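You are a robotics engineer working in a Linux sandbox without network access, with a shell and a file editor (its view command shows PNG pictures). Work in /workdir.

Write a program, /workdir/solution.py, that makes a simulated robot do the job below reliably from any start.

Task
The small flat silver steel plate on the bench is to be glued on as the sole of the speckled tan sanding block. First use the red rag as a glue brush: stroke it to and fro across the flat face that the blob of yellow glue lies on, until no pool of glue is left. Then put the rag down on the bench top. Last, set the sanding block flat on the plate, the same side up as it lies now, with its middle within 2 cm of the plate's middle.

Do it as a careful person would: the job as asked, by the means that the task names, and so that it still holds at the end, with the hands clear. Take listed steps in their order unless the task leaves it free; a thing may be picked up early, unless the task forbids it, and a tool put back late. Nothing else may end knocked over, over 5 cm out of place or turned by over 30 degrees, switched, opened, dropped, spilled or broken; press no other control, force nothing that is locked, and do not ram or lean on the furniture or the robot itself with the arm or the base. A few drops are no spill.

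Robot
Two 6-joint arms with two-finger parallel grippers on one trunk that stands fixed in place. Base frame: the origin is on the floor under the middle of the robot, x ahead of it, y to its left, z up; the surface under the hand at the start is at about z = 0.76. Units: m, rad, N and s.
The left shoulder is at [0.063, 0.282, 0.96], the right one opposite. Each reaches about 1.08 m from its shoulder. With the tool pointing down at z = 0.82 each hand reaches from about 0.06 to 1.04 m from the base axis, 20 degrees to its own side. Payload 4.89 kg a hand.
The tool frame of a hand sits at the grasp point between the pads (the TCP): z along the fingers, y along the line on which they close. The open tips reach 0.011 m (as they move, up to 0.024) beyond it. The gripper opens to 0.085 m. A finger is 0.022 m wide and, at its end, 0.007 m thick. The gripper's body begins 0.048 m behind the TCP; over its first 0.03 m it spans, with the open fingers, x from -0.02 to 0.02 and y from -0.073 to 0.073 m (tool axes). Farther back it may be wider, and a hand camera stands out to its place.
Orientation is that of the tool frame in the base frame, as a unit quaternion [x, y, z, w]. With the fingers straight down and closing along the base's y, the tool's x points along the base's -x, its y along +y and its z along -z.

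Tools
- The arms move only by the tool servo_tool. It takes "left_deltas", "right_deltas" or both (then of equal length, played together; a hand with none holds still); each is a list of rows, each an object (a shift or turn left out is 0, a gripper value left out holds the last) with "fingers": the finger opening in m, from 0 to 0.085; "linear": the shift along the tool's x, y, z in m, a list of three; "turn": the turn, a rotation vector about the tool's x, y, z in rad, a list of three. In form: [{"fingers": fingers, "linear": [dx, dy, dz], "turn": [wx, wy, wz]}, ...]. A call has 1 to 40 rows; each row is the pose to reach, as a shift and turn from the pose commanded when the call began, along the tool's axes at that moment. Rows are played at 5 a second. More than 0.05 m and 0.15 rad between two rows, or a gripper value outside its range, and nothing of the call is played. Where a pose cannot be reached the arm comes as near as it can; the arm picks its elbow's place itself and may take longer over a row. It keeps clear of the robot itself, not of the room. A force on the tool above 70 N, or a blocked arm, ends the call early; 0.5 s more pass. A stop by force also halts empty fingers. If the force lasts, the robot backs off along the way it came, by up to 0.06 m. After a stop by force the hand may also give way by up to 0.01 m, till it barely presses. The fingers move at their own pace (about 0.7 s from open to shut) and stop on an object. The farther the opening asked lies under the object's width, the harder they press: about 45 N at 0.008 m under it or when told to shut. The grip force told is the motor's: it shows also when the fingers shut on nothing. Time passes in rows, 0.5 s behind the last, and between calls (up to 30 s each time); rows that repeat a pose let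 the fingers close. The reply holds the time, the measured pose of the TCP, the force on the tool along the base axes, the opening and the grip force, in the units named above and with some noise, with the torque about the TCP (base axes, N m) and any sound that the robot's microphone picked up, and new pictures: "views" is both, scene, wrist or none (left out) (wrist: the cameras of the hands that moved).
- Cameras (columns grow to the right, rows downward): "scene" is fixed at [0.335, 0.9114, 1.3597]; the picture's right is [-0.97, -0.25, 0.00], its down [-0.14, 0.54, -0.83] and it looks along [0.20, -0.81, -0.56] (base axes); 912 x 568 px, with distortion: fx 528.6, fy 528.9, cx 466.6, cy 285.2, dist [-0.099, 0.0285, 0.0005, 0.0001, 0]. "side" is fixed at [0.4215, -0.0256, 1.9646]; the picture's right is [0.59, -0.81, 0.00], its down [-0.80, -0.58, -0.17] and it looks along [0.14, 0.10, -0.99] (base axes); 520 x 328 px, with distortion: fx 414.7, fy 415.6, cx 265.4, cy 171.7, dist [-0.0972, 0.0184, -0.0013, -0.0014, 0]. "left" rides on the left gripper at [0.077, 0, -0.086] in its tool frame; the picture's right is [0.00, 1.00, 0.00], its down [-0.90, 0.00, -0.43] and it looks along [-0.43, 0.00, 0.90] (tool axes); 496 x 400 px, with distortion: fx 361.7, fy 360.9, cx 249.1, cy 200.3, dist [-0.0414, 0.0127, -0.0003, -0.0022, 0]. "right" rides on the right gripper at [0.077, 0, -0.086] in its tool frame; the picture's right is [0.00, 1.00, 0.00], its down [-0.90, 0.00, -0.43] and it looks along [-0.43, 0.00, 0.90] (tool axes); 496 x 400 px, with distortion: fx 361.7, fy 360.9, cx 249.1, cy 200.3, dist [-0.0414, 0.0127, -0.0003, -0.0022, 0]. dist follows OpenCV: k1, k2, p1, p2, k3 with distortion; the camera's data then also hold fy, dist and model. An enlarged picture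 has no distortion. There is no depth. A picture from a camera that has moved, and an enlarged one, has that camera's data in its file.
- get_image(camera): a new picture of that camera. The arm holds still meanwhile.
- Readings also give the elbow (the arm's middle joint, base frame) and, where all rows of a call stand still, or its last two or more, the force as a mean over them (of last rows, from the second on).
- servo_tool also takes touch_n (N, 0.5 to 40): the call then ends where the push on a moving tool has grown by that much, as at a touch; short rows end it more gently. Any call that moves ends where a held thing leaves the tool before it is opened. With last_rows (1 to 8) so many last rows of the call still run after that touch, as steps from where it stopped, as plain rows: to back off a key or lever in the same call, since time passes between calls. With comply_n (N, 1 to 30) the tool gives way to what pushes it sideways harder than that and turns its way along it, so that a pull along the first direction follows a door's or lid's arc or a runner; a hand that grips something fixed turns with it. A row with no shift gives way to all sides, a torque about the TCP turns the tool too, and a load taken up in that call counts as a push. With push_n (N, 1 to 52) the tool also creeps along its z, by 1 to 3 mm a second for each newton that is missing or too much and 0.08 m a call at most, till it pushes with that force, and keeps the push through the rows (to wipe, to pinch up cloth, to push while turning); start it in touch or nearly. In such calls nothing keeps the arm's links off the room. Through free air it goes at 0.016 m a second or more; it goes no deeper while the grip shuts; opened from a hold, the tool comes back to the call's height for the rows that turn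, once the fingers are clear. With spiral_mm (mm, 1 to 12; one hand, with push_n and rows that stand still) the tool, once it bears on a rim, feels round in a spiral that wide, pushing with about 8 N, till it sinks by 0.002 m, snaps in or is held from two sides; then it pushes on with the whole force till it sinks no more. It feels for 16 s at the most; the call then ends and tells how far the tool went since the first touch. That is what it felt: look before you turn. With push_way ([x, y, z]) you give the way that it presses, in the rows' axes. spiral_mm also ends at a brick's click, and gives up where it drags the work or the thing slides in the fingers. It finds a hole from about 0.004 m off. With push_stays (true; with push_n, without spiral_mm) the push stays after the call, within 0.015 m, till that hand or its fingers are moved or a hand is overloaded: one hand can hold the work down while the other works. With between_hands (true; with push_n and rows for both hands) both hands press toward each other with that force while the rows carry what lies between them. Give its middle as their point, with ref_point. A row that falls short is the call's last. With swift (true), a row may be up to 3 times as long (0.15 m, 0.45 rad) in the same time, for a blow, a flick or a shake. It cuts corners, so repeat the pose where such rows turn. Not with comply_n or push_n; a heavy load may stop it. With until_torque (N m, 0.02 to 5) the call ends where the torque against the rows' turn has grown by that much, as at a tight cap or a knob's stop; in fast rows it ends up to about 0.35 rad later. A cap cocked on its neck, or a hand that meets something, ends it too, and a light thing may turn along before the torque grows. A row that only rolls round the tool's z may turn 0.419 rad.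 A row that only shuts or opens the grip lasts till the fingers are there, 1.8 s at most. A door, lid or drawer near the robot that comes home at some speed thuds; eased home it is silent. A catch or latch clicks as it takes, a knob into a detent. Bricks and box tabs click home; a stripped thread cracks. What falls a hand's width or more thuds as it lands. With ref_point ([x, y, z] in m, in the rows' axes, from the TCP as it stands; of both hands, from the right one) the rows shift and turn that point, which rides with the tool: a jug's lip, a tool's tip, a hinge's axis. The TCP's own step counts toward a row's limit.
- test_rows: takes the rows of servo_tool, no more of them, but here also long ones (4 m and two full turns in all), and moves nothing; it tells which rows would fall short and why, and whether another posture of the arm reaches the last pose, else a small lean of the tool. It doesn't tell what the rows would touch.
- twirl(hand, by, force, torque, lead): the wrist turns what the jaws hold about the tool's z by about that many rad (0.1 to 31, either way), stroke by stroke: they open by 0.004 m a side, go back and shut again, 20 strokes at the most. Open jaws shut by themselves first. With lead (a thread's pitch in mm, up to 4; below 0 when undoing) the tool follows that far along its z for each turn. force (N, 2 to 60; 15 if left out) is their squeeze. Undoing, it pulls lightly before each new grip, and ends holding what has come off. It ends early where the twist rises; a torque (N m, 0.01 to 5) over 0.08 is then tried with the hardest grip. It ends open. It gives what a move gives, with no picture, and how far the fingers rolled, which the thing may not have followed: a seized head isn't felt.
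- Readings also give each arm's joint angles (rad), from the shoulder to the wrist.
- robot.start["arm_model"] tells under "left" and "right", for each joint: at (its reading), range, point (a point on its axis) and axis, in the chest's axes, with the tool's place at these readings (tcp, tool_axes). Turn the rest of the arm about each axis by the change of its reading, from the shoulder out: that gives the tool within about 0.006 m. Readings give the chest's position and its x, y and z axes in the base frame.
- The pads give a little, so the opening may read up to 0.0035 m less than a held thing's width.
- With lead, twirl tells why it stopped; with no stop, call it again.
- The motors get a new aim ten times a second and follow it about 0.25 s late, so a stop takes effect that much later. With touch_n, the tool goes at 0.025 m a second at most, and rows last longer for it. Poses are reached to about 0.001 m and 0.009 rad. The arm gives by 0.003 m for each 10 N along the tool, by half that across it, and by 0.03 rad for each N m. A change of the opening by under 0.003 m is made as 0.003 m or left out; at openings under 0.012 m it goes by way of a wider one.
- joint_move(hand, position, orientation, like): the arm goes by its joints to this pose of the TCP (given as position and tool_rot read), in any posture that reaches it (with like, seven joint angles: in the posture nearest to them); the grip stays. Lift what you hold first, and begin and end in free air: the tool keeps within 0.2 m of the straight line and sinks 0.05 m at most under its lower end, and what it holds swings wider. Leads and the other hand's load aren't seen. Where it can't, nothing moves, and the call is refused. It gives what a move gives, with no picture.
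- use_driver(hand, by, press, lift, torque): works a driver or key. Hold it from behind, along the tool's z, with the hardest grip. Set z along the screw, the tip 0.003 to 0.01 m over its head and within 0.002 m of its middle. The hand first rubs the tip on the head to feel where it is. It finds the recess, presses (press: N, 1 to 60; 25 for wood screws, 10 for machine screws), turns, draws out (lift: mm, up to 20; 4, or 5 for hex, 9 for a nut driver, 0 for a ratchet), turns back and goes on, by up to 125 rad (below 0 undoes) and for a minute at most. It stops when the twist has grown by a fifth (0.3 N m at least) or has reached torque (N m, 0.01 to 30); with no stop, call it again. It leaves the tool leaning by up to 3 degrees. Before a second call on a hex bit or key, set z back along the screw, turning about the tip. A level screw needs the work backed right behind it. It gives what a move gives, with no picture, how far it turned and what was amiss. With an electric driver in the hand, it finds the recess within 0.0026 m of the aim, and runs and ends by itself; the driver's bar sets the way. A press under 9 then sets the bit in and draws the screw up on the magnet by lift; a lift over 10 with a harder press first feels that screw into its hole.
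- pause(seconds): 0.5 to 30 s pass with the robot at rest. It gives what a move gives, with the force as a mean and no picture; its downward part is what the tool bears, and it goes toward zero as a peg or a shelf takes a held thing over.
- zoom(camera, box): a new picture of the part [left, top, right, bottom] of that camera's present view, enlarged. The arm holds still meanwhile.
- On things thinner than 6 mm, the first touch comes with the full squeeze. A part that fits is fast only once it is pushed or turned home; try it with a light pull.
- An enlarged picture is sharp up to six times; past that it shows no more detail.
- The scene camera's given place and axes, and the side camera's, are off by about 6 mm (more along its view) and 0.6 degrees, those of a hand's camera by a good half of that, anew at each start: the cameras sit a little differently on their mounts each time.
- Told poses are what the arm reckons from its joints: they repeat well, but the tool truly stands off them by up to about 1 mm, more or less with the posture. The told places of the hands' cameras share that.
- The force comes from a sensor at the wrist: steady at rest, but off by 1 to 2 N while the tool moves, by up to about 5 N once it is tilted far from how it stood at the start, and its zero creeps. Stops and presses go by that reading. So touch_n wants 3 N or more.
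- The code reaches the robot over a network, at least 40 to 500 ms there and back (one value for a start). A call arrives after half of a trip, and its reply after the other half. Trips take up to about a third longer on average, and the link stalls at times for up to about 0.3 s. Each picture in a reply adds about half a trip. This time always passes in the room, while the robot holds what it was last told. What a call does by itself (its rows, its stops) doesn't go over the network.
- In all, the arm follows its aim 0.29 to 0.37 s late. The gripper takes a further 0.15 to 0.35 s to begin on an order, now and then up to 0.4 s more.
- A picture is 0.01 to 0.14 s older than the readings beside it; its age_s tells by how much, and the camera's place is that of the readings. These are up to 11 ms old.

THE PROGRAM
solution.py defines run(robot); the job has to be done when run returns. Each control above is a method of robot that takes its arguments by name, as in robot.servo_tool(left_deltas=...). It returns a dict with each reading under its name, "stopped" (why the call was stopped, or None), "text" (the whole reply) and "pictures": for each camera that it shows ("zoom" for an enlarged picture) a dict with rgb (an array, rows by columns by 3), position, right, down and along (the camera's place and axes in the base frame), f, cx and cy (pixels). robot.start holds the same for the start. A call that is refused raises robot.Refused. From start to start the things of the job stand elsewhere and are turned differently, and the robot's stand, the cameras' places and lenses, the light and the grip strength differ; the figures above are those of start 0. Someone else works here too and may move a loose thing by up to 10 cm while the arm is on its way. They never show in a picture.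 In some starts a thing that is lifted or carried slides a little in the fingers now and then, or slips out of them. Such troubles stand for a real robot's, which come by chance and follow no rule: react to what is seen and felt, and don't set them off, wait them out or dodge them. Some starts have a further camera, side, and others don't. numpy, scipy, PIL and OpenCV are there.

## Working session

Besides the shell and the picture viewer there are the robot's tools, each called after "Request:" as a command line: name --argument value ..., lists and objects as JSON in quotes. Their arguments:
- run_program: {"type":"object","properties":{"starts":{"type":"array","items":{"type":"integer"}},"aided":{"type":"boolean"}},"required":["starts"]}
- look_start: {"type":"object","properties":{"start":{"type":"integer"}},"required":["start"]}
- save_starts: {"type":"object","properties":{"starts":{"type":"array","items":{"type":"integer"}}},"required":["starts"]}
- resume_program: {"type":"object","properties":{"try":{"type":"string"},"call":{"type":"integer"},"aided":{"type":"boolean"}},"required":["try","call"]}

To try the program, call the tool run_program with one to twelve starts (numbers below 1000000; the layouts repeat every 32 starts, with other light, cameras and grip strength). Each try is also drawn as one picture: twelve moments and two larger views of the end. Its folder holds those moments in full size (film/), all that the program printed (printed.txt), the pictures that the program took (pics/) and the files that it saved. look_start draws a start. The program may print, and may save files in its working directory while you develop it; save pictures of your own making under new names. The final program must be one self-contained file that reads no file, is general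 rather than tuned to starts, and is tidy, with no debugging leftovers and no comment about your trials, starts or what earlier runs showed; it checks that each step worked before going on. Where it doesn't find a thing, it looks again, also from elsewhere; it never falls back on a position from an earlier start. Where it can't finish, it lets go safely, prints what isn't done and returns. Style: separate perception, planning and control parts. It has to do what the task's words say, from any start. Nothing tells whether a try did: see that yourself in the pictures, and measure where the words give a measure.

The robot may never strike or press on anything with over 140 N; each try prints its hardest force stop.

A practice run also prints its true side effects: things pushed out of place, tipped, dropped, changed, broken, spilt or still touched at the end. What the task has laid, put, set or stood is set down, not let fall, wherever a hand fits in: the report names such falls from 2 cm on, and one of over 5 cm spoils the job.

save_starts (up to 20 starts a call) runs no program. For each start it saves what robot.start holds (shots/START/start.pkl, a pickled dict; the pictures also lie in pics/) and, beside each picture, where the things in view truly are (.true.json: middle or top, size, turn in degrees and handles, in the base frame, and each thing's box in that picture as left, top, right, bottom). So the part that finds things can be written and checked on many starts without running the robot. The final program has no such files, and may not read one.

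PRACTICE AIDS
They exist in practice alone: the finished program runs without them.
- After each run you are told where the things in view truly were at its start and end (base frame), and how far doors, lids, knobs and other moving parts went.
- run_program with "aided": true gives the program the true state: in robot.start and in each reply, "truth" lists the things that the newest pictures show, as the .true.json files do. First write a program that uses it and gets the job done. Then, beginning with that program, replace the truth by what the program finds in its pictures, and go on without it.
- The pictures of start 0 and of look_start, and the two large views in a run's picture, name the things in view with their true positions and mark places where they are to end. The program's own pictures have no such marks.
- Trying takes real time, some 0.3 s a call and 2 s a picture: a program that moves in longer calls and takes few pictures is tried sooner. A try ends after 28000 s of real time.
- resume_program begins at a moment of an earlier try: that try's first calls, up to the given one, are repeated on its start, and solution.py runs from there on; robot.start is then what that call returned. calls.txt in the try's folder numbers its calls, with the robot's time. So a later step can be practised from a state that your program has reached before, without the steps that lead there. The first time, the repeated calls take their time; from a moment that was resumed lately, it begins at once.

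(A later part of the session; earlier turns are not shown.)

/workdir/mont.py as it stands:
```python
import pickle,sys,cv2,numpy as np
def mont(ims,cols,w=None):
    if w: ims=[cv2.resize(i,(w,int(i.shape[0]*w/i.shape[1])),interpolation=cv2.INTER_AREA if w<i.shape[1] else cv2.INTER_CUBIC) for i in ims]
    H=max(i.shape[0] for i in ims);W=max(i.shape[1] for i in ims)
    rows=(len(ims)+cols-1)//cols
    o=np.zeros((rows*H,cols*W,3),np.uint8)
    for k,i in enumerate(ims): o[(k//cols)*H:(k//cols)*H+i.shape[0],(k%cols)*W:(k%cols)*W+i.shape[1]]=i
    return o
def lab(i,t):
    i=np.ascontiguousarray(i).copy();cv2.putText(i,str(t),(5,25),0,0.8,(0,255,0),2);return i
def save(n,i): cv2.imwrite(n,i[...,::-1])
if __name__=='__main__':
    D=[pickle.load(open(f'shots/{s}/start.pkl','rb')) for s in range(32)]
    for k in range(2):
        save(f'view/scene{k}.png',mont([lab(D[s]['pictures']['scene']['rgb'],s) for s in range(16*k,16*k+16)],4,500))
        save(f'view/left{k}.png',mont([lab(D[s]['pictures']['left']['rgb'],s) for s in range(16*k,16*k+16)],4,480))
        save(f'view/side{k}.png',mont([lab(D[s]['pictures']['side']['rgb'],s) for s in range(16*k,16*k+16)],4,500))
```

Request:
run_program --starts '[2000,2001,2002,2003,2004,2005,2006,2007,2008,2009,2010,2011]'

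```text
start 2000: the program ran to its end; ended at 244 s after 81 calls; force stops 0; side effects: none; picture: runs/013_start2000/film.png
truly, at the start (base frame, m): shop rag middle [0.663, -0.032, 0.763], its own corners [[0.565, 0.061, 0.763], [0.569, -0.125, 0.763], [0.755, -0.122, 0.765], [0.751, 0.063, 0.763]], 100% lying open; steel bench top top [0.885, 0.18, 0.76], turned -90.0 degrees; sanding block middle [0.691, 0.383, 0.775], turned -90.0 degrees; steel plate middle [0.68, 0.25, 0.764], turned -90.0 degrees; right bench drawer middle [0.678, -0.07, 0.644], slid to 0.0 (shut 0.0, open 0.33); cross-peen hammer middle [0.856, -0.058, 0.776], turned -93.0 degrees; flat bar middle [0.812, 0.4, 0.765], turned -89.0 degrees; wire brush middle [0.955, -0.07, 0.78], turned -88.0 degrees
truly, at the end (base frame, m): shop rag middle [0.659, -0.004, 0.777], its own corners [[0.561, 0.002, 0.768], [0.591, -0.045, 0.763], [0.738, -0.027, 0.765], [0.719, 0.025, 0.763]], 35% lying open; steel bench top top [0.885, 0.18, 0.76], turned -90.0 degrees; sanding block middle [0.681, 0.248, 0.783], turned -89.0 degrees; steel plate middle [0.68, 0.25, 0.764], turned -90.0 degrees; flat bar middle [0.812, 0.4, 0.765], turned -89.0 degrees; square bar middle [0.865, 0.41, 0.767], turned -91.0 degrees; cross-peen hammer middle [0.856, -0.058, 0.776], turned -93.0 degrees; spring steel strip middle [0.922, 0.39, 0.764], turned -90.0 degrees; right bench drawer middle [0.678, -0.07, 0.644], slid to 0.0 (shut 0.0, open 0.33); wrench jaw middle [1.038, 0.232, 0.777], slid to -0.0 (shut -0.012, open 0.03); pipe wrench middle [1.028, 0.415, 0.773], turned -90.0 degrees; wire brush middle [0.955, -0.07, 0.78], turned -88.0 degrees; wrench nut middle [1.053, 0.285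, 0.777], turned to -0.0 degrees (shut -1080.0, open 2700.0)
truly, parts that move: right bench drawer slides from 0 (shut) to 330 (open) mm: 0 at the start, 0 to 0 on the way, 0 at the end; wrench nut turns from -1080 (shut) to 2700 (open) degrees: -0 at the start, -0 to -0 on the way, -0 at the end; wrench jaw slides from -12 (shut) to 30 (open) mm: -0 at the start, -0 to -0 on the way, -0 at the end; left bench drawer slides from 0 (shut) to 330 (open) mm: 0 at the start, 0 to 0 on the way, 0 at the end
Done: the glue is spread, the rag is down and the block lies on the plate.

start 2001: the program ran to its end; ended at 218 s after 74 calls; force stops 0; side effects: none; picture: runs/013_start2001/film.png
truly, at the start (base frame, m): shop rag middle [0.613, -0.032, 0.763], its own corners [[0.515, 0.061, 0.763], [0.519, -0.125, 0.763], [0.705, -0.122, 0.765], [0.701, 0.063, 0.763]], 100% lying open; steel bench top top [0.835, 0.18, 0.76], turned -90.0 degrees; sanding block middle [0.607, 0.614, 0.775], turned -90.0 degrees; steel plate middle [0.627, 0.262, 0.764], turned -148.0 degrees; flat bar middle [0.762, 0.4, 0.765], turned -89.0 degrees; square bar middle [0.815, 0.41, 0.767], turned -91.0 degrees; cross-peen hammer middle [0.806, -0.058, 0.776], turned -93.0 degrees; right bench drawer middle [0.628, -0.07, 0.644], slid to 0.0 (shut 0.0, open 0.33); spring steel strip middle [0.872, 0.39, 0.764], turned -90.0 degrees; wire brush middle [0.905, -0.07, 0.78], turned -88.0 degrees; steel lid middle [0.555, 0.925, 1.113], turned -90.0 degrees
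truly, at the end (base frame, m): shop rag middle [0.603, -0.037, 0.776], its own corners [[0.516, -0.012, 0.764], [0.553, -0.08, 0.763], [0.635, -0.079, 0.763], [0.653, -0.027, 0.764]], 41% lying open; steel bench top top [0.835, 0.18, 0.76], turned -90.0 degrees; sanding block middle [0.625, 0.263, 0.783], turned -148.0 degrees; steel plate middle [0.627, 0.262, 0.764], turned -148.0 degrees; flat bar middle [0.762, 0.4, 0.765], turned -89.0 degrees; square bar middle [0.815, 0.41, 0.767], turned -91.0 degrees; cross-peen hammer middle [0.806, -0.058, 0.776], turned -93.0 degrees; spring steel strip middle [0.872, 0.39, 0.764], turned -90.0 degrees; right bench drawer middle [0.628, -0.07, 0.644], slid to 0.0 (shut 0.0, open 0.33); pipe wrench middle [0.978, 0.415, 0.773], turned -90.0 degrees; wrench jaw middle [0.988, 0.232, 0.777], slid to -0.0 (shut -0.012, open 0.03); wire brush middle [0.905, -0.07, 0.78], turned -88.0 degrees; wrench nut middle [1.003, 0.285, 0.777], turned to -0.0 degrees (shut -1080.0, open 2700.0)
truly, parts that move: right bench drawer slides from 0 (shut) to 330 (open) mm: 0 at the start, 0 to 0 on the way, 0 at the end; left bench drawer slides from 0 (shut) to 330 (open) mm: 0 at the start, 0 to 0 on the way, 0 at the end; wrench nut turns from -1080 (shut) to 2700 (open) degrees: -0 at the start, -0 to -0 on the way, -0 at the end; wrench jaw slides from -12 (shut) to 30 (open) mm: -0 at the start, -0 to -0 on the way, -0 at the end; box jaw tongs rein turns from -7 (shut) to 28 (open) degrees: -0.1 at the start, -0.1 to -0.1 on the way, -0.1 at the end
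Done: the glue is spread, the rag is down and the block lies on the plate.

start 2002: the program ran to its end; ended at 229 s after 81 calls; force stops 0; side effects: none; picture: runs/013_start2002/film.png
truly, at the start (base frame, m): shop rag middle [0.563, -0.082, 0.763], its own corners [[0.465, 0.011, 0.763], [0.469, -0.175, 0.763], [0.655, -0.172, 0.765], [0.651, 0.013, 0.763]], 100% lying open; steel bench top top [0.785, 0.13, 0.76], turned -90.0 degrees; sanding block middle [0.502, 0.409, 0.775], turned -90.0 degrees; steel plate middle [0.58, 0.2, 0.764], turned -90.0 degrees; flat bar middle [0.712, 0.35, 0.765], turned -89.0 degrees; square bar middle [0.765, 0.36, 0.767], turned -91.0 degrees; spring steel strip middle [0.822, 0.34, 0.764], turned -90.0 degrees; pipe wrench middle [0.928, 0.365, 0.773], turned -90.0 degrees; cross-peen hammer middle [0.756, -0.108, 0.776], turned -93.0 degrees; wire brush middle [0.855, -0.12, 0.78], turned -88.0 degrees; wrench nut middle [0.953, 0.235, 0.777], turned to -0.0 degrees (shut -1080.0, open 2700.0); wrench jaw middle [0.938, 0.182, 0.777], slid to -0.0 (shut -0.012, open 0.03); hand file middle [0.915, -0.128, 0.769], turned -91.0 degrees
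truly, at the end (base frame, m): shop rag middle [0.566, -0.076, 0.773], its own corners [[0.492, -0.046, 0.763], [0.471, -0.12, 0.763], [0.653, -0.134, 0.765], [0.571, -0.059, 0.763]], 53% lying open; steel bench top top [0.785, 0.13, 0.76], turned -90.0 degrees; sanding block middle [0.581, 0.198, 0.783], turned -90.0 degrees; steel plate middle [0.58, 0.2, 0.764], turned -90.0 degrees; flat bar middle [0.712, 0.35, 0.765], turned -89.0 degrees; cross-peen hammer middle [0.756, -0.108, 0.776], turned -93.0 degrees; square bar middle [0.765, 0.36, 0.767], turned -91.0 degrees; spring steel strip middle [0.822, 0.34, 0.764], turned -90.0 degrees; right bench drawer middle [0.578, -0.12, 0.644], slid to 0.0 (shut 0.0, open 0.33); wrench jaw middle [0.938, 0.182, 0.777], slid to -0.0 (shut -0.012, open 0.03); pipe wrench middle [0.928, 0.365, 0.773], turned -90.0 degrees; wire brush middle [0.855, -0.12, 0.78], turned -88.0 degrees; wrench nut middle [0.953, 0.235, 0.777], turned to -0.0 degrees (shut -1080.0, open 2700.0)
truly, parts that move: wrench nut turns from -1080 (shut) to 2700 (open) degrees: -0 at the start, -0 to -0 on the way, -0 at the end; wrench jaw slides from -12 (shut) to 30 (open) mm: -0 at the start, -0 to -0 on the way, -0 at the end; right bench drawer slides from 0 (shut) to 330 (open) mm: 0 at the start, 0 to 0 on the way, 0 at the end; left bench drawer slides from 0 (shut) to 330 (open) mm: 0 at the start, 0 to 0 on the way, 0 at the end
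Done: the glue is spread, the rag is down and the block lies on the plate.

start 2003: the program ran to its end; ended at 280 s after 88 calls; force stops 0; side effects: none; picture: runs/013_start2003/film.png
truly, at the start (base frame, m): shop rag middle [0.613, -0.132, 0.763], its own corners [[0.515, -0.039, 0.763], [0.519, -0.225, 0.763], [0.705, -0.222, 0.765], [0.701, -0.037, 0.763]], 100% lying open; steel bench top top [0.835, 0.08, 0.76], turned -90.0 degrees; sanding block middle [0.572, 0.311, 0.775], turned -90.0 degrees; steel plate middle [0.633, 0.139, 0.764], turned -172.0 degrees; flat bar middle [0.762, 0.3, 0.765], turned -89.0 degrees; square bar middle [0.815, 0.31, 0.767], turned -91.0 degrees; spring steel strip middle [0.872, 0.29, 0.764], turned -90.0 degrees; cross-peen hammer middle [0.806, -0.158, 0.776], turned -93.0 degrees; pipe wrench middle [0.978, 0.315, 0.773], turned -90.0 degrees; right bench drawer middle [0.628, -0.17, 0.644], slid to 0.0 (shut 0.0, open 0.33); wire brush middle [0.905, -0.17, 0.78], turned -88.0 degrees; wrench nut middle [1.003, 0.185, 0.777], turned to -0.0 degrees (shut -1080.0, open 2700.0); wrench jaw middle [0.988, 0.132, 0.777], slid to -0.0 (shut -0.012, open 0.03); hand file middle [0.965, -0.178, 0.769], turned -91.0 degrees
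truly, at the end (base frame, m): shop rag middle [0.615, -0.116, 0.776], its own corners [[0.563, -0.114, 0.766], [0.559, -0.159, 0.763], [0.656, -0.137, 0.763], [0.693, -0.098, 0.763]], 35% lying open; steel bench top top [0.835, 0.08, 0.76], turned -90.0 degrees; sanding block middle [0.63, 0.139, 0.783], turned -171.0 degrees; steel plate middle [0.633, 0.139, 0.764], turned -172.0 degrees; flat bar middle [0.762, 0.3, 0.765], turned -89.0 degrees; cross-peen hammer middle [0.806, -0.158, 0.776], turned -93.0 degrees; square bar middle [0.815, 0.31, 0.767], turned -91.0 degrees; spring steel strip middle [0.872, 0.29, 0.764], turned -90.0 degrees; right bench drawer middle [0.628, -0.17, 0.644], slid to 0.0 (shut 0.0, open 0.33); wrench jaw middle [0.988, 0.132, 0.777], slid to -0.0 (shut -0.012, open 0.03); pipe wrench middle [0.978, 0.315, 0.773], turned -90.0 degrees; wire brush middle [0.905, -0.17, 0.78], turned -88.0 degrees; wrench nut middle [1.003, 0.185, 0.777], turned to -0.0 degrees (shut -1080.0, open 2700.0)
truly, parts that move: right bench drawer slides from 0 (shut) to 330 (open) mm: 0 at the start, 0 to 0 on the way, 0 at the end; wrench nut turns from -1080 (shut) to 2700 (open) degrees: -0 at the start, -0 to -0 on the way, -0 at the end; wrench jaw slides from -12 (shut) to 30 (open) mm: -0 at the start, -0 to -0 on the way, -0 at the end; left bench drawer slides from 0 (shut) to 330 (open) mm: 0 at the start, 0 to 0 on the way, 0 at the end; box jaw tongs rein turns from -7 (shut) to 28 (open) degrees: -0.1 at the start, -0.1 to -0.1 on the way, -0.1 at the end
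Done: the glue is spread, the rag is down and the block lies on the plate.

start 2004: the program ran to its end; ended at 201 s after 77 calls; force stops 0; side effects: none; picture: runs/013_start2004/film.png
truly, at the start (base frame, m): shop rag middle [0.613, -0.032, 0.763], its own corners [[0.515, 0.061, 0.763], [0.519, -0.125, 0.763], [0.705, -0.122, 0.765], [0.701, 0.063, 0.763]], 100% lying open; steel bench top top [0.835, 0.18, 0.76], turned -90.0 degrees; sanding block middle [0.649, 0.373, 0.775], turned -90.0 degrees; steel plate middle [0.63, 0.25, 0.764], turned -90.0 degrees; flat bar middle [0.762, 0.4, 0.765], turned -89.0 degrees; square bar middle [0.815, 0.41, 0.767], turned -91.0 degrees; spring steel strip middle [0.872, 0.39, 0.764], turned -90.0 degrees; cross-peen hammer middle [0.806, -0.058, 0.776], turned -93.0 degrees; right bench drawer middle [0.628, -0.07, 0.644], slid to 0.0 (shut 0.0, open 0.33); wire brush middle [0.905, -0.07, 0.78], turned -88.0 degrees; pipe wrench middle [0.978, 0.415, 0.773], turned -90.0 degrees; wrench jaw middle [0.988, 0.232, 0.777], slid to -0.0 (shut -0.012, open 0.03); wrench nut middle [1.003, 0.285, 0.777], turned to -0.0 degrees (shut -1080.0, open 2700.0)
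truly, at the end (base frame, m): shop rag middle [0.613, 0.006, 0.778], its own corners [[0.517, 0.032, 0.763], [0.538, -0.033, 0.763], [0.692, -0.026, 0.763], [0.674, 0.043, 0.763]], 36% lying open; steel bench top top [0.835, 0.18, 0.76], turned -90.0 degrees; sanding block middle [0.63, 0.248, 0.783], turned -90.0 degrees; steel plate middle [0.63, 0.25, 0.764], turned -90.0 degrees; flat bar middle [0.762, 0.4, 0.765], turned -89.0 degrees; square bar middle [0.815, 0.41, 0.767], turned -91.0 degrees; cross-peen hammer middle [0.806, -0.058, 0.776], turned -93.0 degrees; spring steel strip middle [0.872, 0.39, 0.764], turned -90.0 degrees; wrench jaw middle [0.988, 0.232, 0.777], slid to -0.0 (shut -0.012, open 0.03); pipe wrench middle [0.978, 0.415, 0.773], turned -90.0 degrees; wire brush middle [0.905, -0.07, 0.78], turned -88.0 degrees; wrench nut middle [1.003, 0.285, 0.777], turned to -0.0 degrees (shut -1080.0, open 2700.0)
truly, parts that move: right bench drawer slides from 0 (shut) to 330 (open) mm: 0 at the start, 0 to 0 on the way, 0 at the end; wrench jaw slides from -12 (shut) to 30 (open) mm: -0 at the start, -0 to -0 on the way, -0 at the end; wrench nut turns from -1080 (shut) to 2700 (open) degrees: -0 at the start, -0 to -0 on the way, -0 at the end; left bench drawer slides from 0 (shut) to 330 (open) mm: 0 at the start, 0 to 0 on the way, 0 at the end; box jaw tongs rein turns from -7 (shut) to 28 (open) degrees: -0.1 at the start, -0.1 to -0.1 on the way, -0.1 at the end
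Done: the glue is spread, the rag is down and the block lies on the plate.

start 2005: the program ran to its end; ended at 242 s after 81 calls; force stops 0; side effects: none; picture: runs/013_start2005/film.png
truly, at the start (base frame, m): shop rag middle [0.663, -0.132, 0.763], its own corners [[0.565, -0.039, 0.763], [0.569, -0.225, 0.763], [0.755, -0.222, 0.765], [0.751, -0.037, 0.763]], 100% lying open; steel bench top top [0.885, 0.08, 0.76], turned -90.0 degrees; sanding block middle [0.695, 0.513, 0.775], turned -90.0 degrees; steel plate middle [0.676, 0.166, 0.764], turned 25.0 degrees; flat bar middle [0.812, 0.3, 0.765], turned -89.0 degrees; square bar middle [0.865, 0.31, 0.767], turned -91.0 degrees; cross-peen hammer middle [0.856, -0.158, 0.776], turned -93.0 degrees; right bench drawer middle [0.678, -0.17, 0.644], slid to 0.0 (shut 0.0, open 0.33); spring steel strip middle [0.922, 0.29, 0.764], turned -90.0 degrees
truly, at the end (base frame, m): shop rag middle [0.673, -0.14, 0.776], its own corners [[0.606, -0.087, 0.765], [0.624, -0.139, 0.765], [0.753, -0.187, 0.764], [0.693, -0.107, 0.763]], 43% lying open; steel bench top top [0.885, 0.08, 0.76], turned -90.0 degrees; sanding block middle [0.677, 0.162, 0.783], turned -155.0 degrees; steel plate middle [0.676, 0.166, 0.764], turned 25.0 degrees; flat bar middle [0.812, 0.3, 0.765], turned -89.0 degrees; square bar middle [0.865, 0.31, 0.767], turned -91.0 degrees; cross-peen hammer middle [0.856, -0.158, 0.776], turned -93.0 degrees; spring steel strip middle [0.922, 0.29, 0.764], turned -90.0 degrees; right bench drawer middle [0.678, -0.17, 0.644], slid to 0.0 (shut 0.0, open 0.33); pipe wrench middle [1.028, 0.315, 0.773], turned -90.0 degrees; wrench jaw middle [1.038, 0.132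, 0.777], slid to -0.0 (shut -0.012, open 0.03); wire brush middle [0.955, -0.17, 0.78], turned -88.0 degrees; wrench nut middle [1.053, 0.185, 0.777], turned to -0.0 degrees (shut -1080.0, open 2700.0)
truly, parts that move: right bench drawer slides from 0 (shut) to 330 (open) mm: 0 at the start, 0 to 0 on the way, 0 at the end; left bench drawer slides from 0 (shut) to 330 (open) mm: 0 at the start, 0 to 0 on the way, 0 at the end; wrench nut turns from -1080 (shut) to 2700 (open) degrees: -0 at the start, -0 to -0 on the way, -0 at the end; wrench jaw slides from -12 (shut) to 30 (open) mm: -0 at the start, -0 to -0 on the way, -0 at the end; box jaw tongs rein turns from -7 (shut) to 28 (open) degrees: -0.1 at the start, -0.1 to -0.1 on the way, -0.1 at the end
Done: the glue is spread, the rag is down and the block lies on the plate.

start 2006: the program ran to its end; ended at 196 s after 74 calls; force stops 0; side effects: none; picture: runs/013_start2006/film.png
truly, at the start (base frame, m): shop rag middle [0.663, -0.032, 0.763], its own corners [[0.565, 0.061, 0.763], [0.569, -0.125, 0.763], [0.755, -0.122, 0.765], [0.751, 0.063, 0.763]], 100% lying open; steel bench top top [0.885, 0.18, 0.76], turned -90.0 degrees; sanding block middle [0.558, 0.546, 0.775], turned -90.0 degrees; steel plate middle [0.68, 0.25, 0.764], turned -90.0 degrees; flat bar middle [0.812, 0.4, 0.765], turned -89.0 degrees; right bench drawer middle [0.678, -0.07, 0.644], slid to 0.0 (shut 0.0, open 0.33); square bar middle [0.865, 0.41, 0.767], turned -91.0 degrees
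truly, at the end (base frame, m): shop rag middle [0.657, -0.028, 0.773], its own corners [[0.56, 0.003, 0.766], [0.602, -0.114, 0.764], [0.747, -0.063, 0.765], [0.713, 0.032, 0.763]], 53% lying open; steel bench top top [0.885, 0.18, 0.76], turned -90.0 degrees; sanding block middle [0.684, 0.247, 0.783], turned -90.0 degrees; steel plate middle [0.68, 0.25, 0.764], turned -90.0 degrees; flat bar middle [0.812, 0.4, 0.765], turned -89.0 degrees; cross-peen hammer middle [0.856, -0.058, 0.776], turned -93.0 degrees; square bar middle [0.865, 0.41, 0.767], turned -91.0 degrees; spring steel strip middle [0.922, 0.39, 0.764], turned -90.0 degrees; right bench drawer middle [0.678, -0.07, 0.644], slid to 0.0 (shut 0.0, open 0.33); wrench jaw middle [1.038, 0.232, 0.777], slid to -0.0 (shut -0.012, open 0.03); pipe wrench middle [1.028, 0.415, 0.773], turned -90.0 degrees; wire brush middle [0.955, -0.07, 0.78], turned -88.0 degrees; wrench nut middle [1.053, 0.285, 0.777], turned to -0.0 degrees (shut -1080.0, open 2700.0)
truly, parts that move: right bench drawer slides from 0 (shut) to 330 (open) mm: 0 at the start, 0 to 0 on the way, 0 at the end; wrench nut turns from -1080 (shut) to 2700 (open) degrees: -0 at the start, -0 to -0 on the way, -0 at the end; wrench jaw slides from -12 (shut) to 30 (open) mm: -0 at the start, -0 to -0 on the way, -0 at the end; left bench drawer slides from 0 (shut) to 330 (open) mm: 0 at the start, 0 to 0 on the way, 0 at the end; box jaw tongs rein turns from -7 (shut) to 28 (open) degrees: -0.1 at the start, -0.1 to -0.1 on the way, -0.1 at the end
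Done: the glue is spread, the rag is down and the block lies on the plate.

start 2007: the program ran to its end; ended at 271 s after 103 calls; force stops 0; side effects: none; picture: runs/013_start2007/film.png
truly, at the start (base frame, m): shop rag middle [0.613, -0.082, 0.763], its own corners [[0.515, 0.011, 0.763], [0.519, -0.175, 0.763], [0.705, -0.172, 0.765], [0.701, 0.013, 0.763]], 100% lying open; steel bench top top [0.835, 0.13, 0.76], turned -90.0 degrees; sanding block middle [0.589, 0.585, 0.775], turned -90.0 degrees; steel plate middle [0.63, 0.2, 0.764], turned -90.0 degrees; flat bar middle [0.762, 0.35, 0.765], turned -89.0 degrees; square bar middle [0.815, 0.36, 0.767], turned -91.0 degrees; spring steel strip middle [0.872, 0.34, 0.764], turned -90.0 degrees; right bench drawer middle [0.628, -0.12, 0.644], slid to 0.0 (shut 0.0, open 0.33); cross-peen hammer middle [0.806, -0.108, 0.776], turned -93.0 degrees; wire brush middle [0.905, -0.12, 0.78], turned -88.0 degrees; pipe wrench middle [0.978, 0.365, 0.773], turned -90.0 degrees
truly, at the end (base frame, m): shop rag middle [0.617, -0.059, 0.775], its own corners [[0.513, -0.05, 0.764], [0.532, -0.082, 0.763], [0.704, -0.04, 0.765], [0.672, 0.0, 0.767]], 38% lying open; steel bench top top [0.835, 0.13, 0.76], turned -90.0 degrees; sanding block middle [0.631, 0.199, 0.783], turned -90.0 degrees; steel plate middle [0.63, 0.2, 0.764], turned -90.0 degrees; flat bar middle [0.762, 0.35, 0.765], turned -89.0 degrees; square bar middle [0.815, 0.36, 0.767], turned -91.0 degrees; cross-peen hammer middle [0.806, -0.108, 0.776], turned -93.0 degrees; spring steel strip middle [0.872, 0.34, 0.764], turned -90.0 degrees; wrench jaw middle [0.988, 0.182, 0.777], slid to -0.0 (shut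 -0.012, open 0.03); pipe wrench middle [0.978, 0.365, 0.773], turned -90.0 degrees; wire brush middle [0.905, -0.12, 0.78], turned -88.0 degrees; wrench nut middle [1.003, 0.235, 0.777], turned to -0.0 degrees (shut -1080.0, open 2700.0)
truly, parts that move: right bench drawer slides from 0 (shut) to 330 (open) mm: 0 at the start, 0 to 0 on the way, 0 at the end; wrench nut turns from -1080 (shut) to 2700 (open) degrees: -0 at the start, -0 to -0 on the way, -0 at the end; wrench jaw slides from -12 (shut) to 30 (open) mm: -0 at the start, -0 to -0 on the way, -0 at the end; left bench drawer slides from 0 (shut) to 330 (open) mm: 0 at the start, 0 to 0 on the way, 0 at the end
Trying again: the left hand lost what it held.
Done: the glue is spread, the rag is down and the block lies on the plate.

start 2008: the program ran to its end; ended at 241 s after 95 calls; force stops 0; side effects: none; picture: runs/013_start2008/film.png
truly, at the start (base frame, m): shop rag middle [0.613, -0.082, 0.763], its own corners [[0.515, 0.011, 0.763], [0.519, -0.175, 0.763], [0.705, -0.172, 0.765], [0.701, 0.013, 0.763]], 100% lying open; steel bench top top [0.835, 0.13, 0.76], turned -90.0 degrees; sanding block middle [0.534, 0.349, 0.775], turned -90.0 degrees; steel plate middle [0.63, 0.2, 0.764], turned -90.0 degrees; flat bar middle [0.762, 0.35, 0.765], turned -89.0 degrees; square bar middle [0.815, 0.36, 0.767], turned -91.0 degrees; spring steel strip middle [0.872, 0.34, 0.764], turned -90.0 degrees; cross-peen hammer middle [0.806, -0.108, 0.776], turned -93.0 degrees; right bench drawer middle [0.628, -0.12, 0.644], slid to 0.0 (shut 0.0, open 0.33); wire brush middle [0.905, -0.12, 0.78], turned -88.0 degrees
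truly, at the end (base frame, m): shop rag middle [0.617, -0.116, 0.777], its own corners [[0.535, -0.076, 0.763], [0.555, -0.161, 0.763], [0.704, -0.146, 0.763], [0.653, -0.1, 0.763]], 38% lying open; steel bench top top [0.835, 0.13, 0.76], turned -90.0 degrees; sanding block middle [0.633, 0.196, 0.783], turned -91.0 degrees; steel plate middle [0.63, 0.2, 0.764], turned -90.0 degrees; flat bar middle [0.762, 0.35, 0.765], turned -89.0 degrees; square bar middle [0.815, 0.36, 0.767], turned -91.0 degrees; cross-peen hammer middle [0.806, -0.108, 0.776], turned -93.0 degrees; spring steel strip middle [0.872, 0.34, 0.764], turned -90.0 degrees; right bench drawer middle [0.628, -0.12, 0.644], slid to 0.0 (shut 0.0, open 0.33); wrench jaw middle [0.988, 0.182, 0.777], slid to -0.0 (shut -0.012, open 0.03); pipe wrench middle [0.978, 0.365, 0.773], turned -90.0 degrees; wire brush middle [0.905, -0.12, 0.78], turned -88.0 degrees; wrench nut middle [1.003, 0.235, 0.777], turned to -0.0 degrees (shut -1080.0, open 2700.0)
truly, parts that move: right bench drawer slides from 0 (shut) to 330 (open) mm: 0 at the start, 0 to 0 on the way, 0 at the end; wrench nut turns from -1080 (shut) to 2700 (open) degrees: -0 at the start, -0 to -0 on the way, -0 at the end; wrench jaw slides from -12 (shut) to 30 (open) mm: -0 at the start, -0 to -0 on the way, -0 at the end; left bench drawer slides from 0 (shut) to 330 (open) mm: 0 at the start, 0 to 0 on the way, 0 at the end; box jaw tongs rein turns from -7 (shut) to 28 (open) degrees: -0.1 at the start, -0.1 to -0.1 on the way, -0.1 at the end
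Trying again: the left hand lost what it held.
Done: the glue is spread, the rag is down and the block lies on the plate.

start 2009: the program ran to its end; ended at 226 s after 81 calls; force stops 0; side effects: none; picture: runs/013_start2009/film.png
truly, at the start (base frame, m): shop rag middle [0.613, -0.132, 0.763], its own corners [[0.515, -0.039, 0.763], [0.519, -0.225, 0.763], [0.705, -0.222, 0.765], [0.701, -0.037, 0.763]], 100% lying open; steel bench top top [0.835, 0.08, 0.76], turned -90.0 degrees; sanding block middle [0.649, 0.472, 0.775], turned -90.0 degrees; steel plate middle [0.614, 0.156, 0.764], turned 129.0 degrees; flat bar middle [0.762, 0.3, 0.765], turned -89.0 degrees; square bar middle [0.815, 0.31, 0.767], turned -91.0 degrees; spring steel strip middle [0.872, 0.29, 0.764], turned -90.0 degrees; cross-peen hammer middle [0.806, -0.158, 0.776], turned -93.0 degrees; steel lid middle [0.555, 0.825, 1.113], turned -90.0 degrees; right bench drawer middle [0.628, -0.17, 0.644], slid to 0.0 (shut 0.0, open 0.33); oil quench can middle [0.555, 0.825, 0.93], turned -80.0 degrees; wire brush middle [0.905, -0.17, 0.78], turned -88.0 degrees
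truly, at the end (base frame, m): shop rag middle [0.621, -0.183, 0.778], its own corners [[0.547, -0.157, 0.763], [0.575, -0.213, 0.763], [0.652, -0.189, 0.763], [0.687, -0.119, 0.763]], 41% lying open; steel bench top top [0.835, 0.08, 0.76], turned -90.0 degrees; sanding block middle [0.617, 0.156, 0.783], turned -51.0 degrees; steel plate middle [0.614, 0.156, 0.764], turned 129.0 degrees; flat bar middle [0.762, 0.3, 0.765], turned -89.0 degrees; square bar middle [0.815, 0.31, 0.767], turned -91.0 degrees; cross-peen hammer middle [0.806, -0.158, 0.776], turned -93.0 degrees; spring steel strip middle [0.872, 0.29, 0.764], turned -90.0 degrees; right bench drawer middle [0.628, -0.17, 0.644], slid to 0.0 (shut 0.0, open 0.33); pipe wrench middle [0.978, 0.315, 0.773], turned -90.0 degrees; wrench jaw middle [0.988, 0.132, 0.777], slid to -0.0 (shut -0.012, open 0.03); wire brush middle [0.905, -0.17, 0.78], turned -88.0 degrees; wrench nut middle [1.003, 0.185, 0.777], turned to -0.0 degrees (shut -1080.0, open 2700.0)
truly, parts that move: right bench drawer slides from 0 (shut) to 330 (open) mm: 0 at the start, 0 to 0 on the way, 0 at the end; left bench drawer slides from 0 (shut) to 330 (open) mm: 0 at the start, 0 to 0 on the way, 0 at the end; wrench nut turns from -1080 (shut) to 2700 (open) degrees: -0 at the start, -0 to -0 on the way, -0 at the end; wrench jaw slides from -12 (shut) to 30 (open) mm: -0 at the start, -0 to -0 on the way, -0 at the end; box jaw tongs rein turns from -7 (shut) to 28 (open) degrees: -0.1 at the start, -0.1 to -0.1 on the way, -0.1 at the end; igniter button slides from 0 (shut) to 8 (open) mm: -0 at the start, -0 to -0 on the way, -0 at the end
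Done: the glue is spread, the rag is down and the block lies on the plate.

start 2010: the program ran to its end; ended at 226 s after 81 calls; force stops 0; side effects: none; picture: runs/013_start2010/film.png
truly, at the start (base frame, m): shop rag middle [0.613, -0.082, 0.763], its own corners [[0.515, 0.011, 0.763], [0.519, -0.175, 0.763], [0.705, -0.172, 0.765], [0.701, 0.013, 0.763]], 100% lying open; steel bench top top [0.835, 0.13, 0.76], turned -90.0 degrees; sanding block middle [0.694, 0.443, 0.775], turned -90.0 degrees; steel plate middle [0.619, 0.194, 0.764], turned -78.0 degrees; flat bar middle [0.762, 0.35, 0.765], turned -89.0 degrees; square bar middle [0.815, 0.36, 0.767], turned -91.0 degrees; cross-peen hammer middle [0.806, -0.108, 0.776], turned -93.0 degrees; wire brush middle [0.905, -0.12, 0.78], turned -88.0 degrees; spring steel strip middle [0.872, 0.34, 0.764], turned -90.0 degrees; steel lid middle [0.555, 0.875, 1.113], turned -90.0 degrees; oil quench can middle [0.555, 0.875, 0.93], turned -80.0 degrees
truly, at the end (base frame, m): shop rag middle [0.612, -0.048, 0.777], its own corners [[0.509, -0.029, 0.766], [0.56, -0.079, 0.763], [0.672, -0.1, 0.765], [0.689, -0.046, 0.763]], 38% lying open; steel bench top top [0.835, 0.13, 0.76], turned -90.0 degrees; sanding block middle [0.619, 0.193, 0.783], turned -78.0 degrees; steel plate middle [0.619, 0.194, 0.764], turned -78.0 degrees; flat bar middle [0.762, 0.35, 0.765], turned -89.0 degrees; cross-peen hammer middle [0.806, -0.108, 0.776], turned -93.0 degrees; square bar middle [0.815, 0.36, 0.767], turned -91.0 degrees; spring steel strip middle [0.872, 0.34, 0.764], turned -90.0 degrees; right bench drawer middle [0.628, -0.12, 0.644], slid to 0.0 (shut 0.0, open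 0.33); wrench jaw middle [0.988, 0.182, 0.777], slid to -0.0 (shut -0.012, open 0.03); pipe wrench middle [0.978, 0.365, 0.773], turned -90.0 degrees; wire brush middle [0.905, -0.12, 0.78], turned -88.0 degrees; wrench nut middle [1.003, 0.235, 0.777], turned to -0.0 degrees (shut -1080.0, open 2700.0)
truly, parts that move: right bench drawer slides from 0 (shut) to 330 (open) mm: 0 at the start, 0 to 0 on the way, 0 at the end; wrench nut turns from -1080 (shut) to 2700 (open) degrees: -0 at the start, -0 to -0 on the way, -0 at the end; wrench jaw slides from -12 (shut) to 30 (open) mm: -0 at the start, -0 to -0 on the way, -0 at the end; left bench drawer slides from 0 (shut) to 330 (open) mm: 0 at the start, 0 to 0 on the way, 0 at the end
Done: the glue is spread, the rag is down and the block lies on the plate.

start 2011: the program ran to its end; ended at 199 s after 74 calls; force stops 0; side effects: none; picture: runs/013_start2011/film.png
truly, at the start (base frame, m): shop rag middle [0.613, -0.132, 0.763], its own corners [[0.515, -0.039, 0.763], [0.519, -0.225, 0.763], [0.705, -0.222, 0.765], [0.701, -0.037, 0.763]], 100% lying open; steel bench top top [0.835, 0.08, 0.76], turned -90.0 degrees; sanding block middle [0.519, 0.189, 0.775], turned -90.0 degrees; steel plate middle [0.63, 0.15, 0.764], turned -90.0 degrees; flat bar middle [0.762, 0.3, 0.765], turned -89.0 degrees; square bar middle [0.815, 0.31, 0.767], turned -91.0 degrees; spring steel strip middle [0.872, 0.29, 0.764], turned -90.0 degrees; pipe wrench middle [0.978, 0.315, 0.773], turned -90.0 degrees; wrench nut middle [1.003, 0.185, 0.777], turned to -0.0 degrees (shut -1080.0, open 2700.0); wrench jaw middle [0.988, 0.132, 0.777], slid to -0.0 (shut -0.012, open 0.03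); cross-peen hammer middle [0.806, -0.157, 0.776], turned -93.0 degrees; wire brush middle [0.905, -0.17, 0.78], turned -88.0 degrees; bench grinder plug middle [0.737, -0.7, 0.84], turned 90.0 degrees; grinding wheel middle [1.0, -0.55, 0.91], turned to 0.0 degrees (shut 0.0, open 360.0); bench grinder cord middle [0.827, -0.657, 0.769]; box jaw tongs middle [1.071, 0.183, 0.77], turned -90.0 degrees
truly, at the end (base frame, m): shop rag middle [0.614, -0.129, 0.772], its own corners [[0.519, -0.074, 0.763], [0.543, -0.186, 0.763], [0.707, -0.176, 0.764], [0.627, -0.076, 0.764]], 59% lying open; steel bench top top [0.835, 0.08, 0.76], turned -90.0 degrees; sanding block middle [0.631, 0.148, 0.783], turned -90.0 degrees; steel plate middle [0.63, 0.15, 0.764], turned -90.0 degrees; flat bar middle [0.762, 0.3, 0.765], turned -89.0 degrees; square bar middle [0.815, 0.31, 0.767], turned -91.0 degrees; cross-peen hammer middle [0.806, -0.157, 0.776], turned -93.0 degrees; spring steel strip middle [0.872, 0.29, 0.764], turned -90.0 degrees; right bench drawer middle [0.628, -0.17, 0.644], slid to 0.0 (shut 0.0, open 0.33); wrench jaw middle [0.988, 0.132, 0.777], slid to -0.0 (shut -0.012, open 0.03); pipe wrench middle [0.978, 0.315, 0.773], turned -90.0 degrees; wire brush middle [0.905, -0.17, 0.78], turned -88.0 degrees; wrench nut middle [1.003, 0.185, 0.777], turned to -0.0 degrees (shut -1080.0, open 2700.0)
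truly, parts that move: wrench nut turns from -1080 (shut) to 2700 (open) degrees: -0 at the start, -0 to -0 on the way, -0 at the end; wrench jaw slides from -12 (shut) to 30 (open) mm: -0 at the start, -0 to -0 on the way, -0 at the end; grinding wheel turns from 0 (shut) to 360 (open) degrees: 0 at the start, 0 to 0 on the way, 0 at the end; right bench drawer slides from 0 (shut) to 330 (open) mm: 0 at the start, 0 to 0 on the way, 0 at the end; left bench drawer slides from 0 (shut) to 330 (open) mm: 0 at the start, 0 to 0 on the way, 0 at the end; box jaw tongs rein turns from -7 (shut) to 28 (open) degrees: -0.1 at the start, -0.1 to -0.1 on the way, -0.1 at the end
Done: the glue is spread, the rag is down and the block lies on the plate.
```

```bash
cd /workdir && ls runs/013_start2007 runs/013_start2007/pics | head -80; cat runs/013_start2007/calls.txt | cut -c1-150 | sed -n 1,110p
```

```text
runs/013_start2007:
calls.txt
film
film.png
pics
printed.txt
solution.py

runs/013_start2007/pics:
000_left.json
000_left.png
000_right.json
000_right.png
000_scene.json
000_scene.png
000_side.json
000_side.png
002_left.json
002_left.png
005_right.json
005_right.png
008_left.json
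008_left.png
011_right.json
011_right.png
012_zoom.json
012_zoom.png
017_left.json
017_left.png
020_left.json
020_left.png
028_right.json
028_right.png
029_zoom.json
029_zoom.png
044_zoom.json
044_zoom.png
053_zoom.json
053_zoom.png
063_zoom.json
063_zoom.png
076_zoom.json
076_zoom.png
087_left.json
087_left.png
091_left.json
091_left.png
093_left.json
093_left.png
098_left.json
098_left.png
104_left.json
104_left.png
108_left.json
108_left.png
110_left.json
110_left.png
114_left.json
114_left.png
119_right.json
119_right.png
120_zoom.json
120_zoom.png
122_left.json
122_left.png
130_left.json
130_left.png
1 2.6 s servo_tool
2 2.6 s get_image
3 5.5 s servo_tool
4 5.5 s get_image
5 7.4 s servo_tool
6 9.7 s servo_tool
7 9.8 s get_image
8 12.8 s servo_tool
9 12.8 s get_image
10 12.9 s zoom
11 14.2 s servo_tool
12 18.8 s servo_tool
13 22.8 s servo_tool
14 22.8 s get_image
15 25.4 s servo_tool
16 25.5 s get_image
17 29.4 s servo_tool
18 36.1 s servo_tool
19 38.9 s servo_tool
20 44.4 s servo_tool
21 49.0 s servo_tool
22 49.0 s get_image
23 49.1 s zoom
24 52.8 s servo_tool
25 61.6 s servo_tool
26 70.3 s servo_tool
27 79.1 s servo_tool
28 84.0 s servo_tool
29 85.5 s pause
30 88.3 s servo_tool
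31 90.7 s servo_tool
32 90.7 s zoom
33 93.8 s servo_tool
34 102.1 s servo_tool
35 103.6 s pause
36 110.6 s servo_tool
37 113.5 s servo_tool
38 116.1 s servo_tool
39 116.2 s zoom
40 120.7 s servo_tool
41 128.9 s servo_tool
42 130.5 s pause
43 137.2 s servo_tool
44 140.2 s servo_tool
45 142.5 s servo_tool
46 142.6 s zoom
47 146.9 s servo_tool
48 155.1 s servo_tool
49 156.7 s pause
50 165.5 s servo_tool
51 174.2 s servo_tool
52 176.8 s servo_tool
53 179.7 s servo_tool
54 182.3 s servo_tool
55 182.4 s zoom
56 187.1 s servo_tool
57 192.6 s servo_tool
58 196.0 s servo_tool
59 198.2 s servo_tool
60 199.7 s pause
61 201.9 s servo_tool
62 204.8 s servo_tool
63 208.0 s servo_tool
64 208.1 s get_image
65 209.3 s servo_tool
66 216.4 s servo_tool
67 216.5 s get_image
68 218.2 s servo_tool
69 218.2 s get_image
70 219.7 s servo_tool
71 221.6 s servo_tool
72 224.2 s servo_tool
73 224.3 s get_image
74 226.1 s servo_tool
75 227.9 s servo_tool
76 229.4 s pause
77 230.6 s servo_tool
78 232.1 s servo_tool
79 232.2 s get_image
80 233.4 s servo_tool
81 235.0 s servo_tool
82 235.1 s get_image
83 236.7 s servo_tool
84 236.8 s get_image
85 238.2 s servo_tool
86 240.2 s servo_tool
87 242.5 s servo_tool
88 242.6 s get_image
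89 244.4 s servo_tool
90 248.0 s servo_tool
91 252.5 s servo_tool
92 252.6 s get_image
93 252.7 s zoom
94 255.8 s servo_tool
95 255.8 s get_image
96 257.3 s servo_tool
97 259.9 s servo_tool
98 261.5 s pause
99 264.3 s servo_tool
100 266.6 s servo_tool
101 269.0 s servo_tool
102 269.1 s get_image
103 270.9 s servo_tool
```

```bash
cd /workdir && cat mg.py; cat mx.py
```

```text
import sys,glob,cv2,os,re
from mont import *
ds=[d for q in sys.argv[1:] for d in glob.glob('runs/'+q)]
def var(d):
    m=re.search(r'VARIANT (\S+)',open(d+'/log.txt').read()); return m.group(1) if m else ''
ds.sort(key=lambda d:(var(d),d))
rows=[sorted(glob.glob(d+'/g*.png'))[2:] for d in ds]; n=max(map(len,rows))
ims=[]
for d,r in zip(ds,rows):
    ims+=[lab(cv2.imread(f)[...,::-1],var(d)+' '+d.split('start')[1] if i==0 else '') for i,f in enumerate(r)]+[np.zeros((221,301,3),np.uint8)]*(n-len(r))
save('view/m.png',mont(ims,n,min(230,1700//n)))
import sys,glob,cv2,os
from mont import *
d=sys.argv[1]; pat=sys.argv[2] if len(sys.argv)>2 else 'x*.png'
cols=int(sys.argv[3]) if len(sys.argv)>3 else 3
w=int(sys.argv[4]) if len(sys.argv)>4 else 560
fs=sorted(f for q in pat.split(',') for f in glob.glob(os.path.join(d,q)))
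save('view/m.png',mont([lab(cv2.resize(cv2.imread(f),None,fx=w/cv2.imread(f).shape[1],fy=w/cv2.imread(f).shape[1],interpolation=cv2.INTER_AREA)[...,::-1],os.path.basename(f)[:-4]) for f in fs],cols))
print(len(fs))
```

```bash
cd /workdir && cat > lastglue.py <<'E'
"""Montage: for each run, the first watcher zoom (blob) and the last one (just before the block goes on)."""
import sys,glob,cv2,os,json,re
import numpy as np
from mont import *
import solution as S
ds=sorted(d for q in sys.argv[1:] for d in glob.glob('runs/'+q))
ims=[]
for d in ds:
    zs=sorted(glob.glob(d+'/pics/*_zoom.png'))
    f=zs[-1]
    im=cv2.imread(f)[...,::-1]
    h,w=im.shape[:2]
    im=im[int(h*.2):int(h*.8),int(w*.2):int(w*.8)]
    im=cv2.resize(im,(420,300),interpolation=cv2.INTER_AREA)
    ims.append(lab(np.ascontiguousarray(im),d.split('start')[1]))
save('view/m.png',mont(ims,4))
E
python3 lastglue.py '013*'
```

```text
(no output)
```

View /workdir/view/m.png

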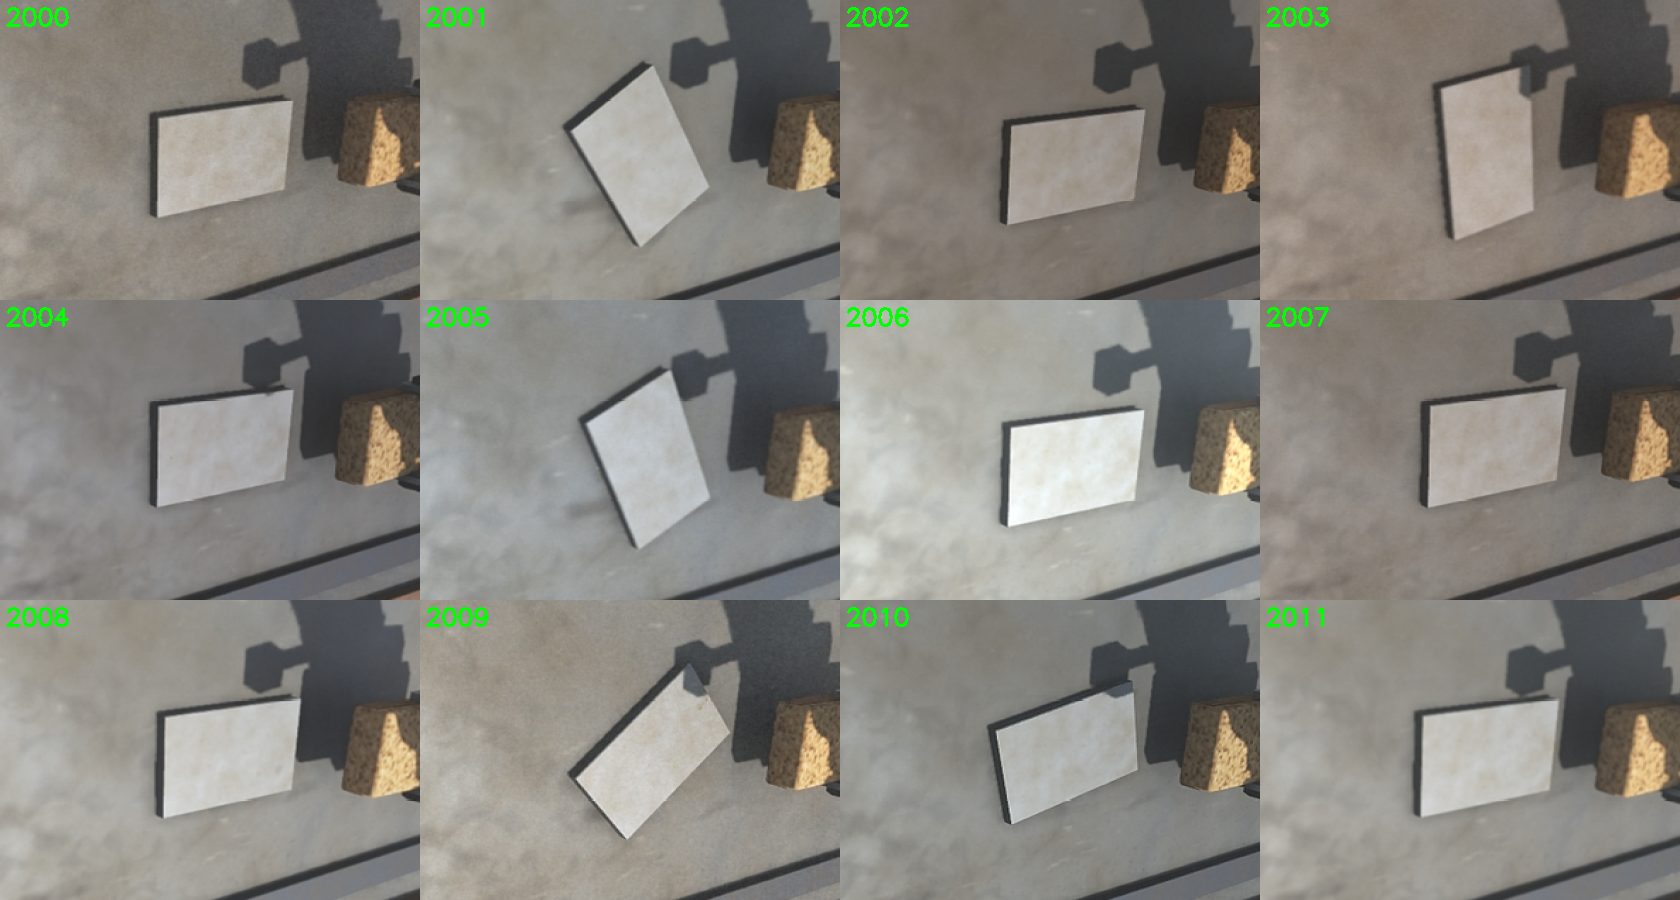

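```bash
cd /workdir && sed -n 50,95p runs/013_start2008/calls.txt | tr '\n' ';'; echo; ls runs/013_start2008/pics/*.png | xargs -n1 basename | tr '\n' ' '; python3 - <<'E'
import glob,cv2,os
from mont import *
ims=[]
for s in (2007,2008):
    fs=sorted(glob.glob(f'runs/013_start{s}/pics/*_left.png'))[-10:]
    for f in fs:
        ims.append(lab(cv2.resize(cv2.imread(f),(330,266))[...,::-1].copy(),f'{s} '+os.path.basename(f)[:3]))
save('view/m.png',mont(ims,5))
E
```

```text
50 164.0 s servo_tool;51 167.3 s servo_tool;52 169.5 s servo_tool;53 171.1 s pause;54 173.4 s servo_tool;55 176.4 s servo_tool;56 179.5 s servo_tool;57 179.6 s get_image;58 180.8 s servo_tool;59 186.3 s servo_tool;60 186.4 s get_image;61 188.0 s servo_tool;62 188.1 s get_image;63 189.6 s servo_tool;64 191.5 s servo_tool;65 194.0 s servo_tool;66 194.1 s get_image;67 195.9 s servo_tool;68 198.1 s servo_tool;69 202.6 s servo_tool;70 202.7 s get_image;71 202.8 s zoom;72 205.7 s servo_tool;73 207.3 s pause;74 208.4 s servo_tool;75 209.9 s servo_tool;76 210.0 s get_image;77 211.7 s servo_tool;78 211.8 s get_image;79 213.2 s servo_tool;80 215.2 s servo_tool;81 217.5 s servo_tool;82 217.6 s get_image;83 219.4 s servo_tool;84 221.5 s servo_tool;85 221.6 s zoom;86 224.7 s servo_tool;87 224.8 s get_image;88 226.2 s servo_tool;89 229.8 s servo_tool;90 231.3 s pause;91 234.1 s servo_tool;92 236.4 s servo_tool;93 239.0 s servo_tool;94 239.1 s get_image;95 240.9 s servo_tool;
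000_left.png 000_right.png 000_scene.png 000_side.png 002_left.png 005_right.png 008_left.png 011_right.png 012_zoom.png 017_left.png 020_left.png 028_right.png 029_zoom.png 044_zoom.png 053_zoom.png 067_zoom.png 078_left.png 082_left.png 084_left.png 088_left.png 093_right.png 094_zoom.png 100_left.png 102_left.png 106_left.png 110_zoom.png 112_left.png 120_left.png 
```

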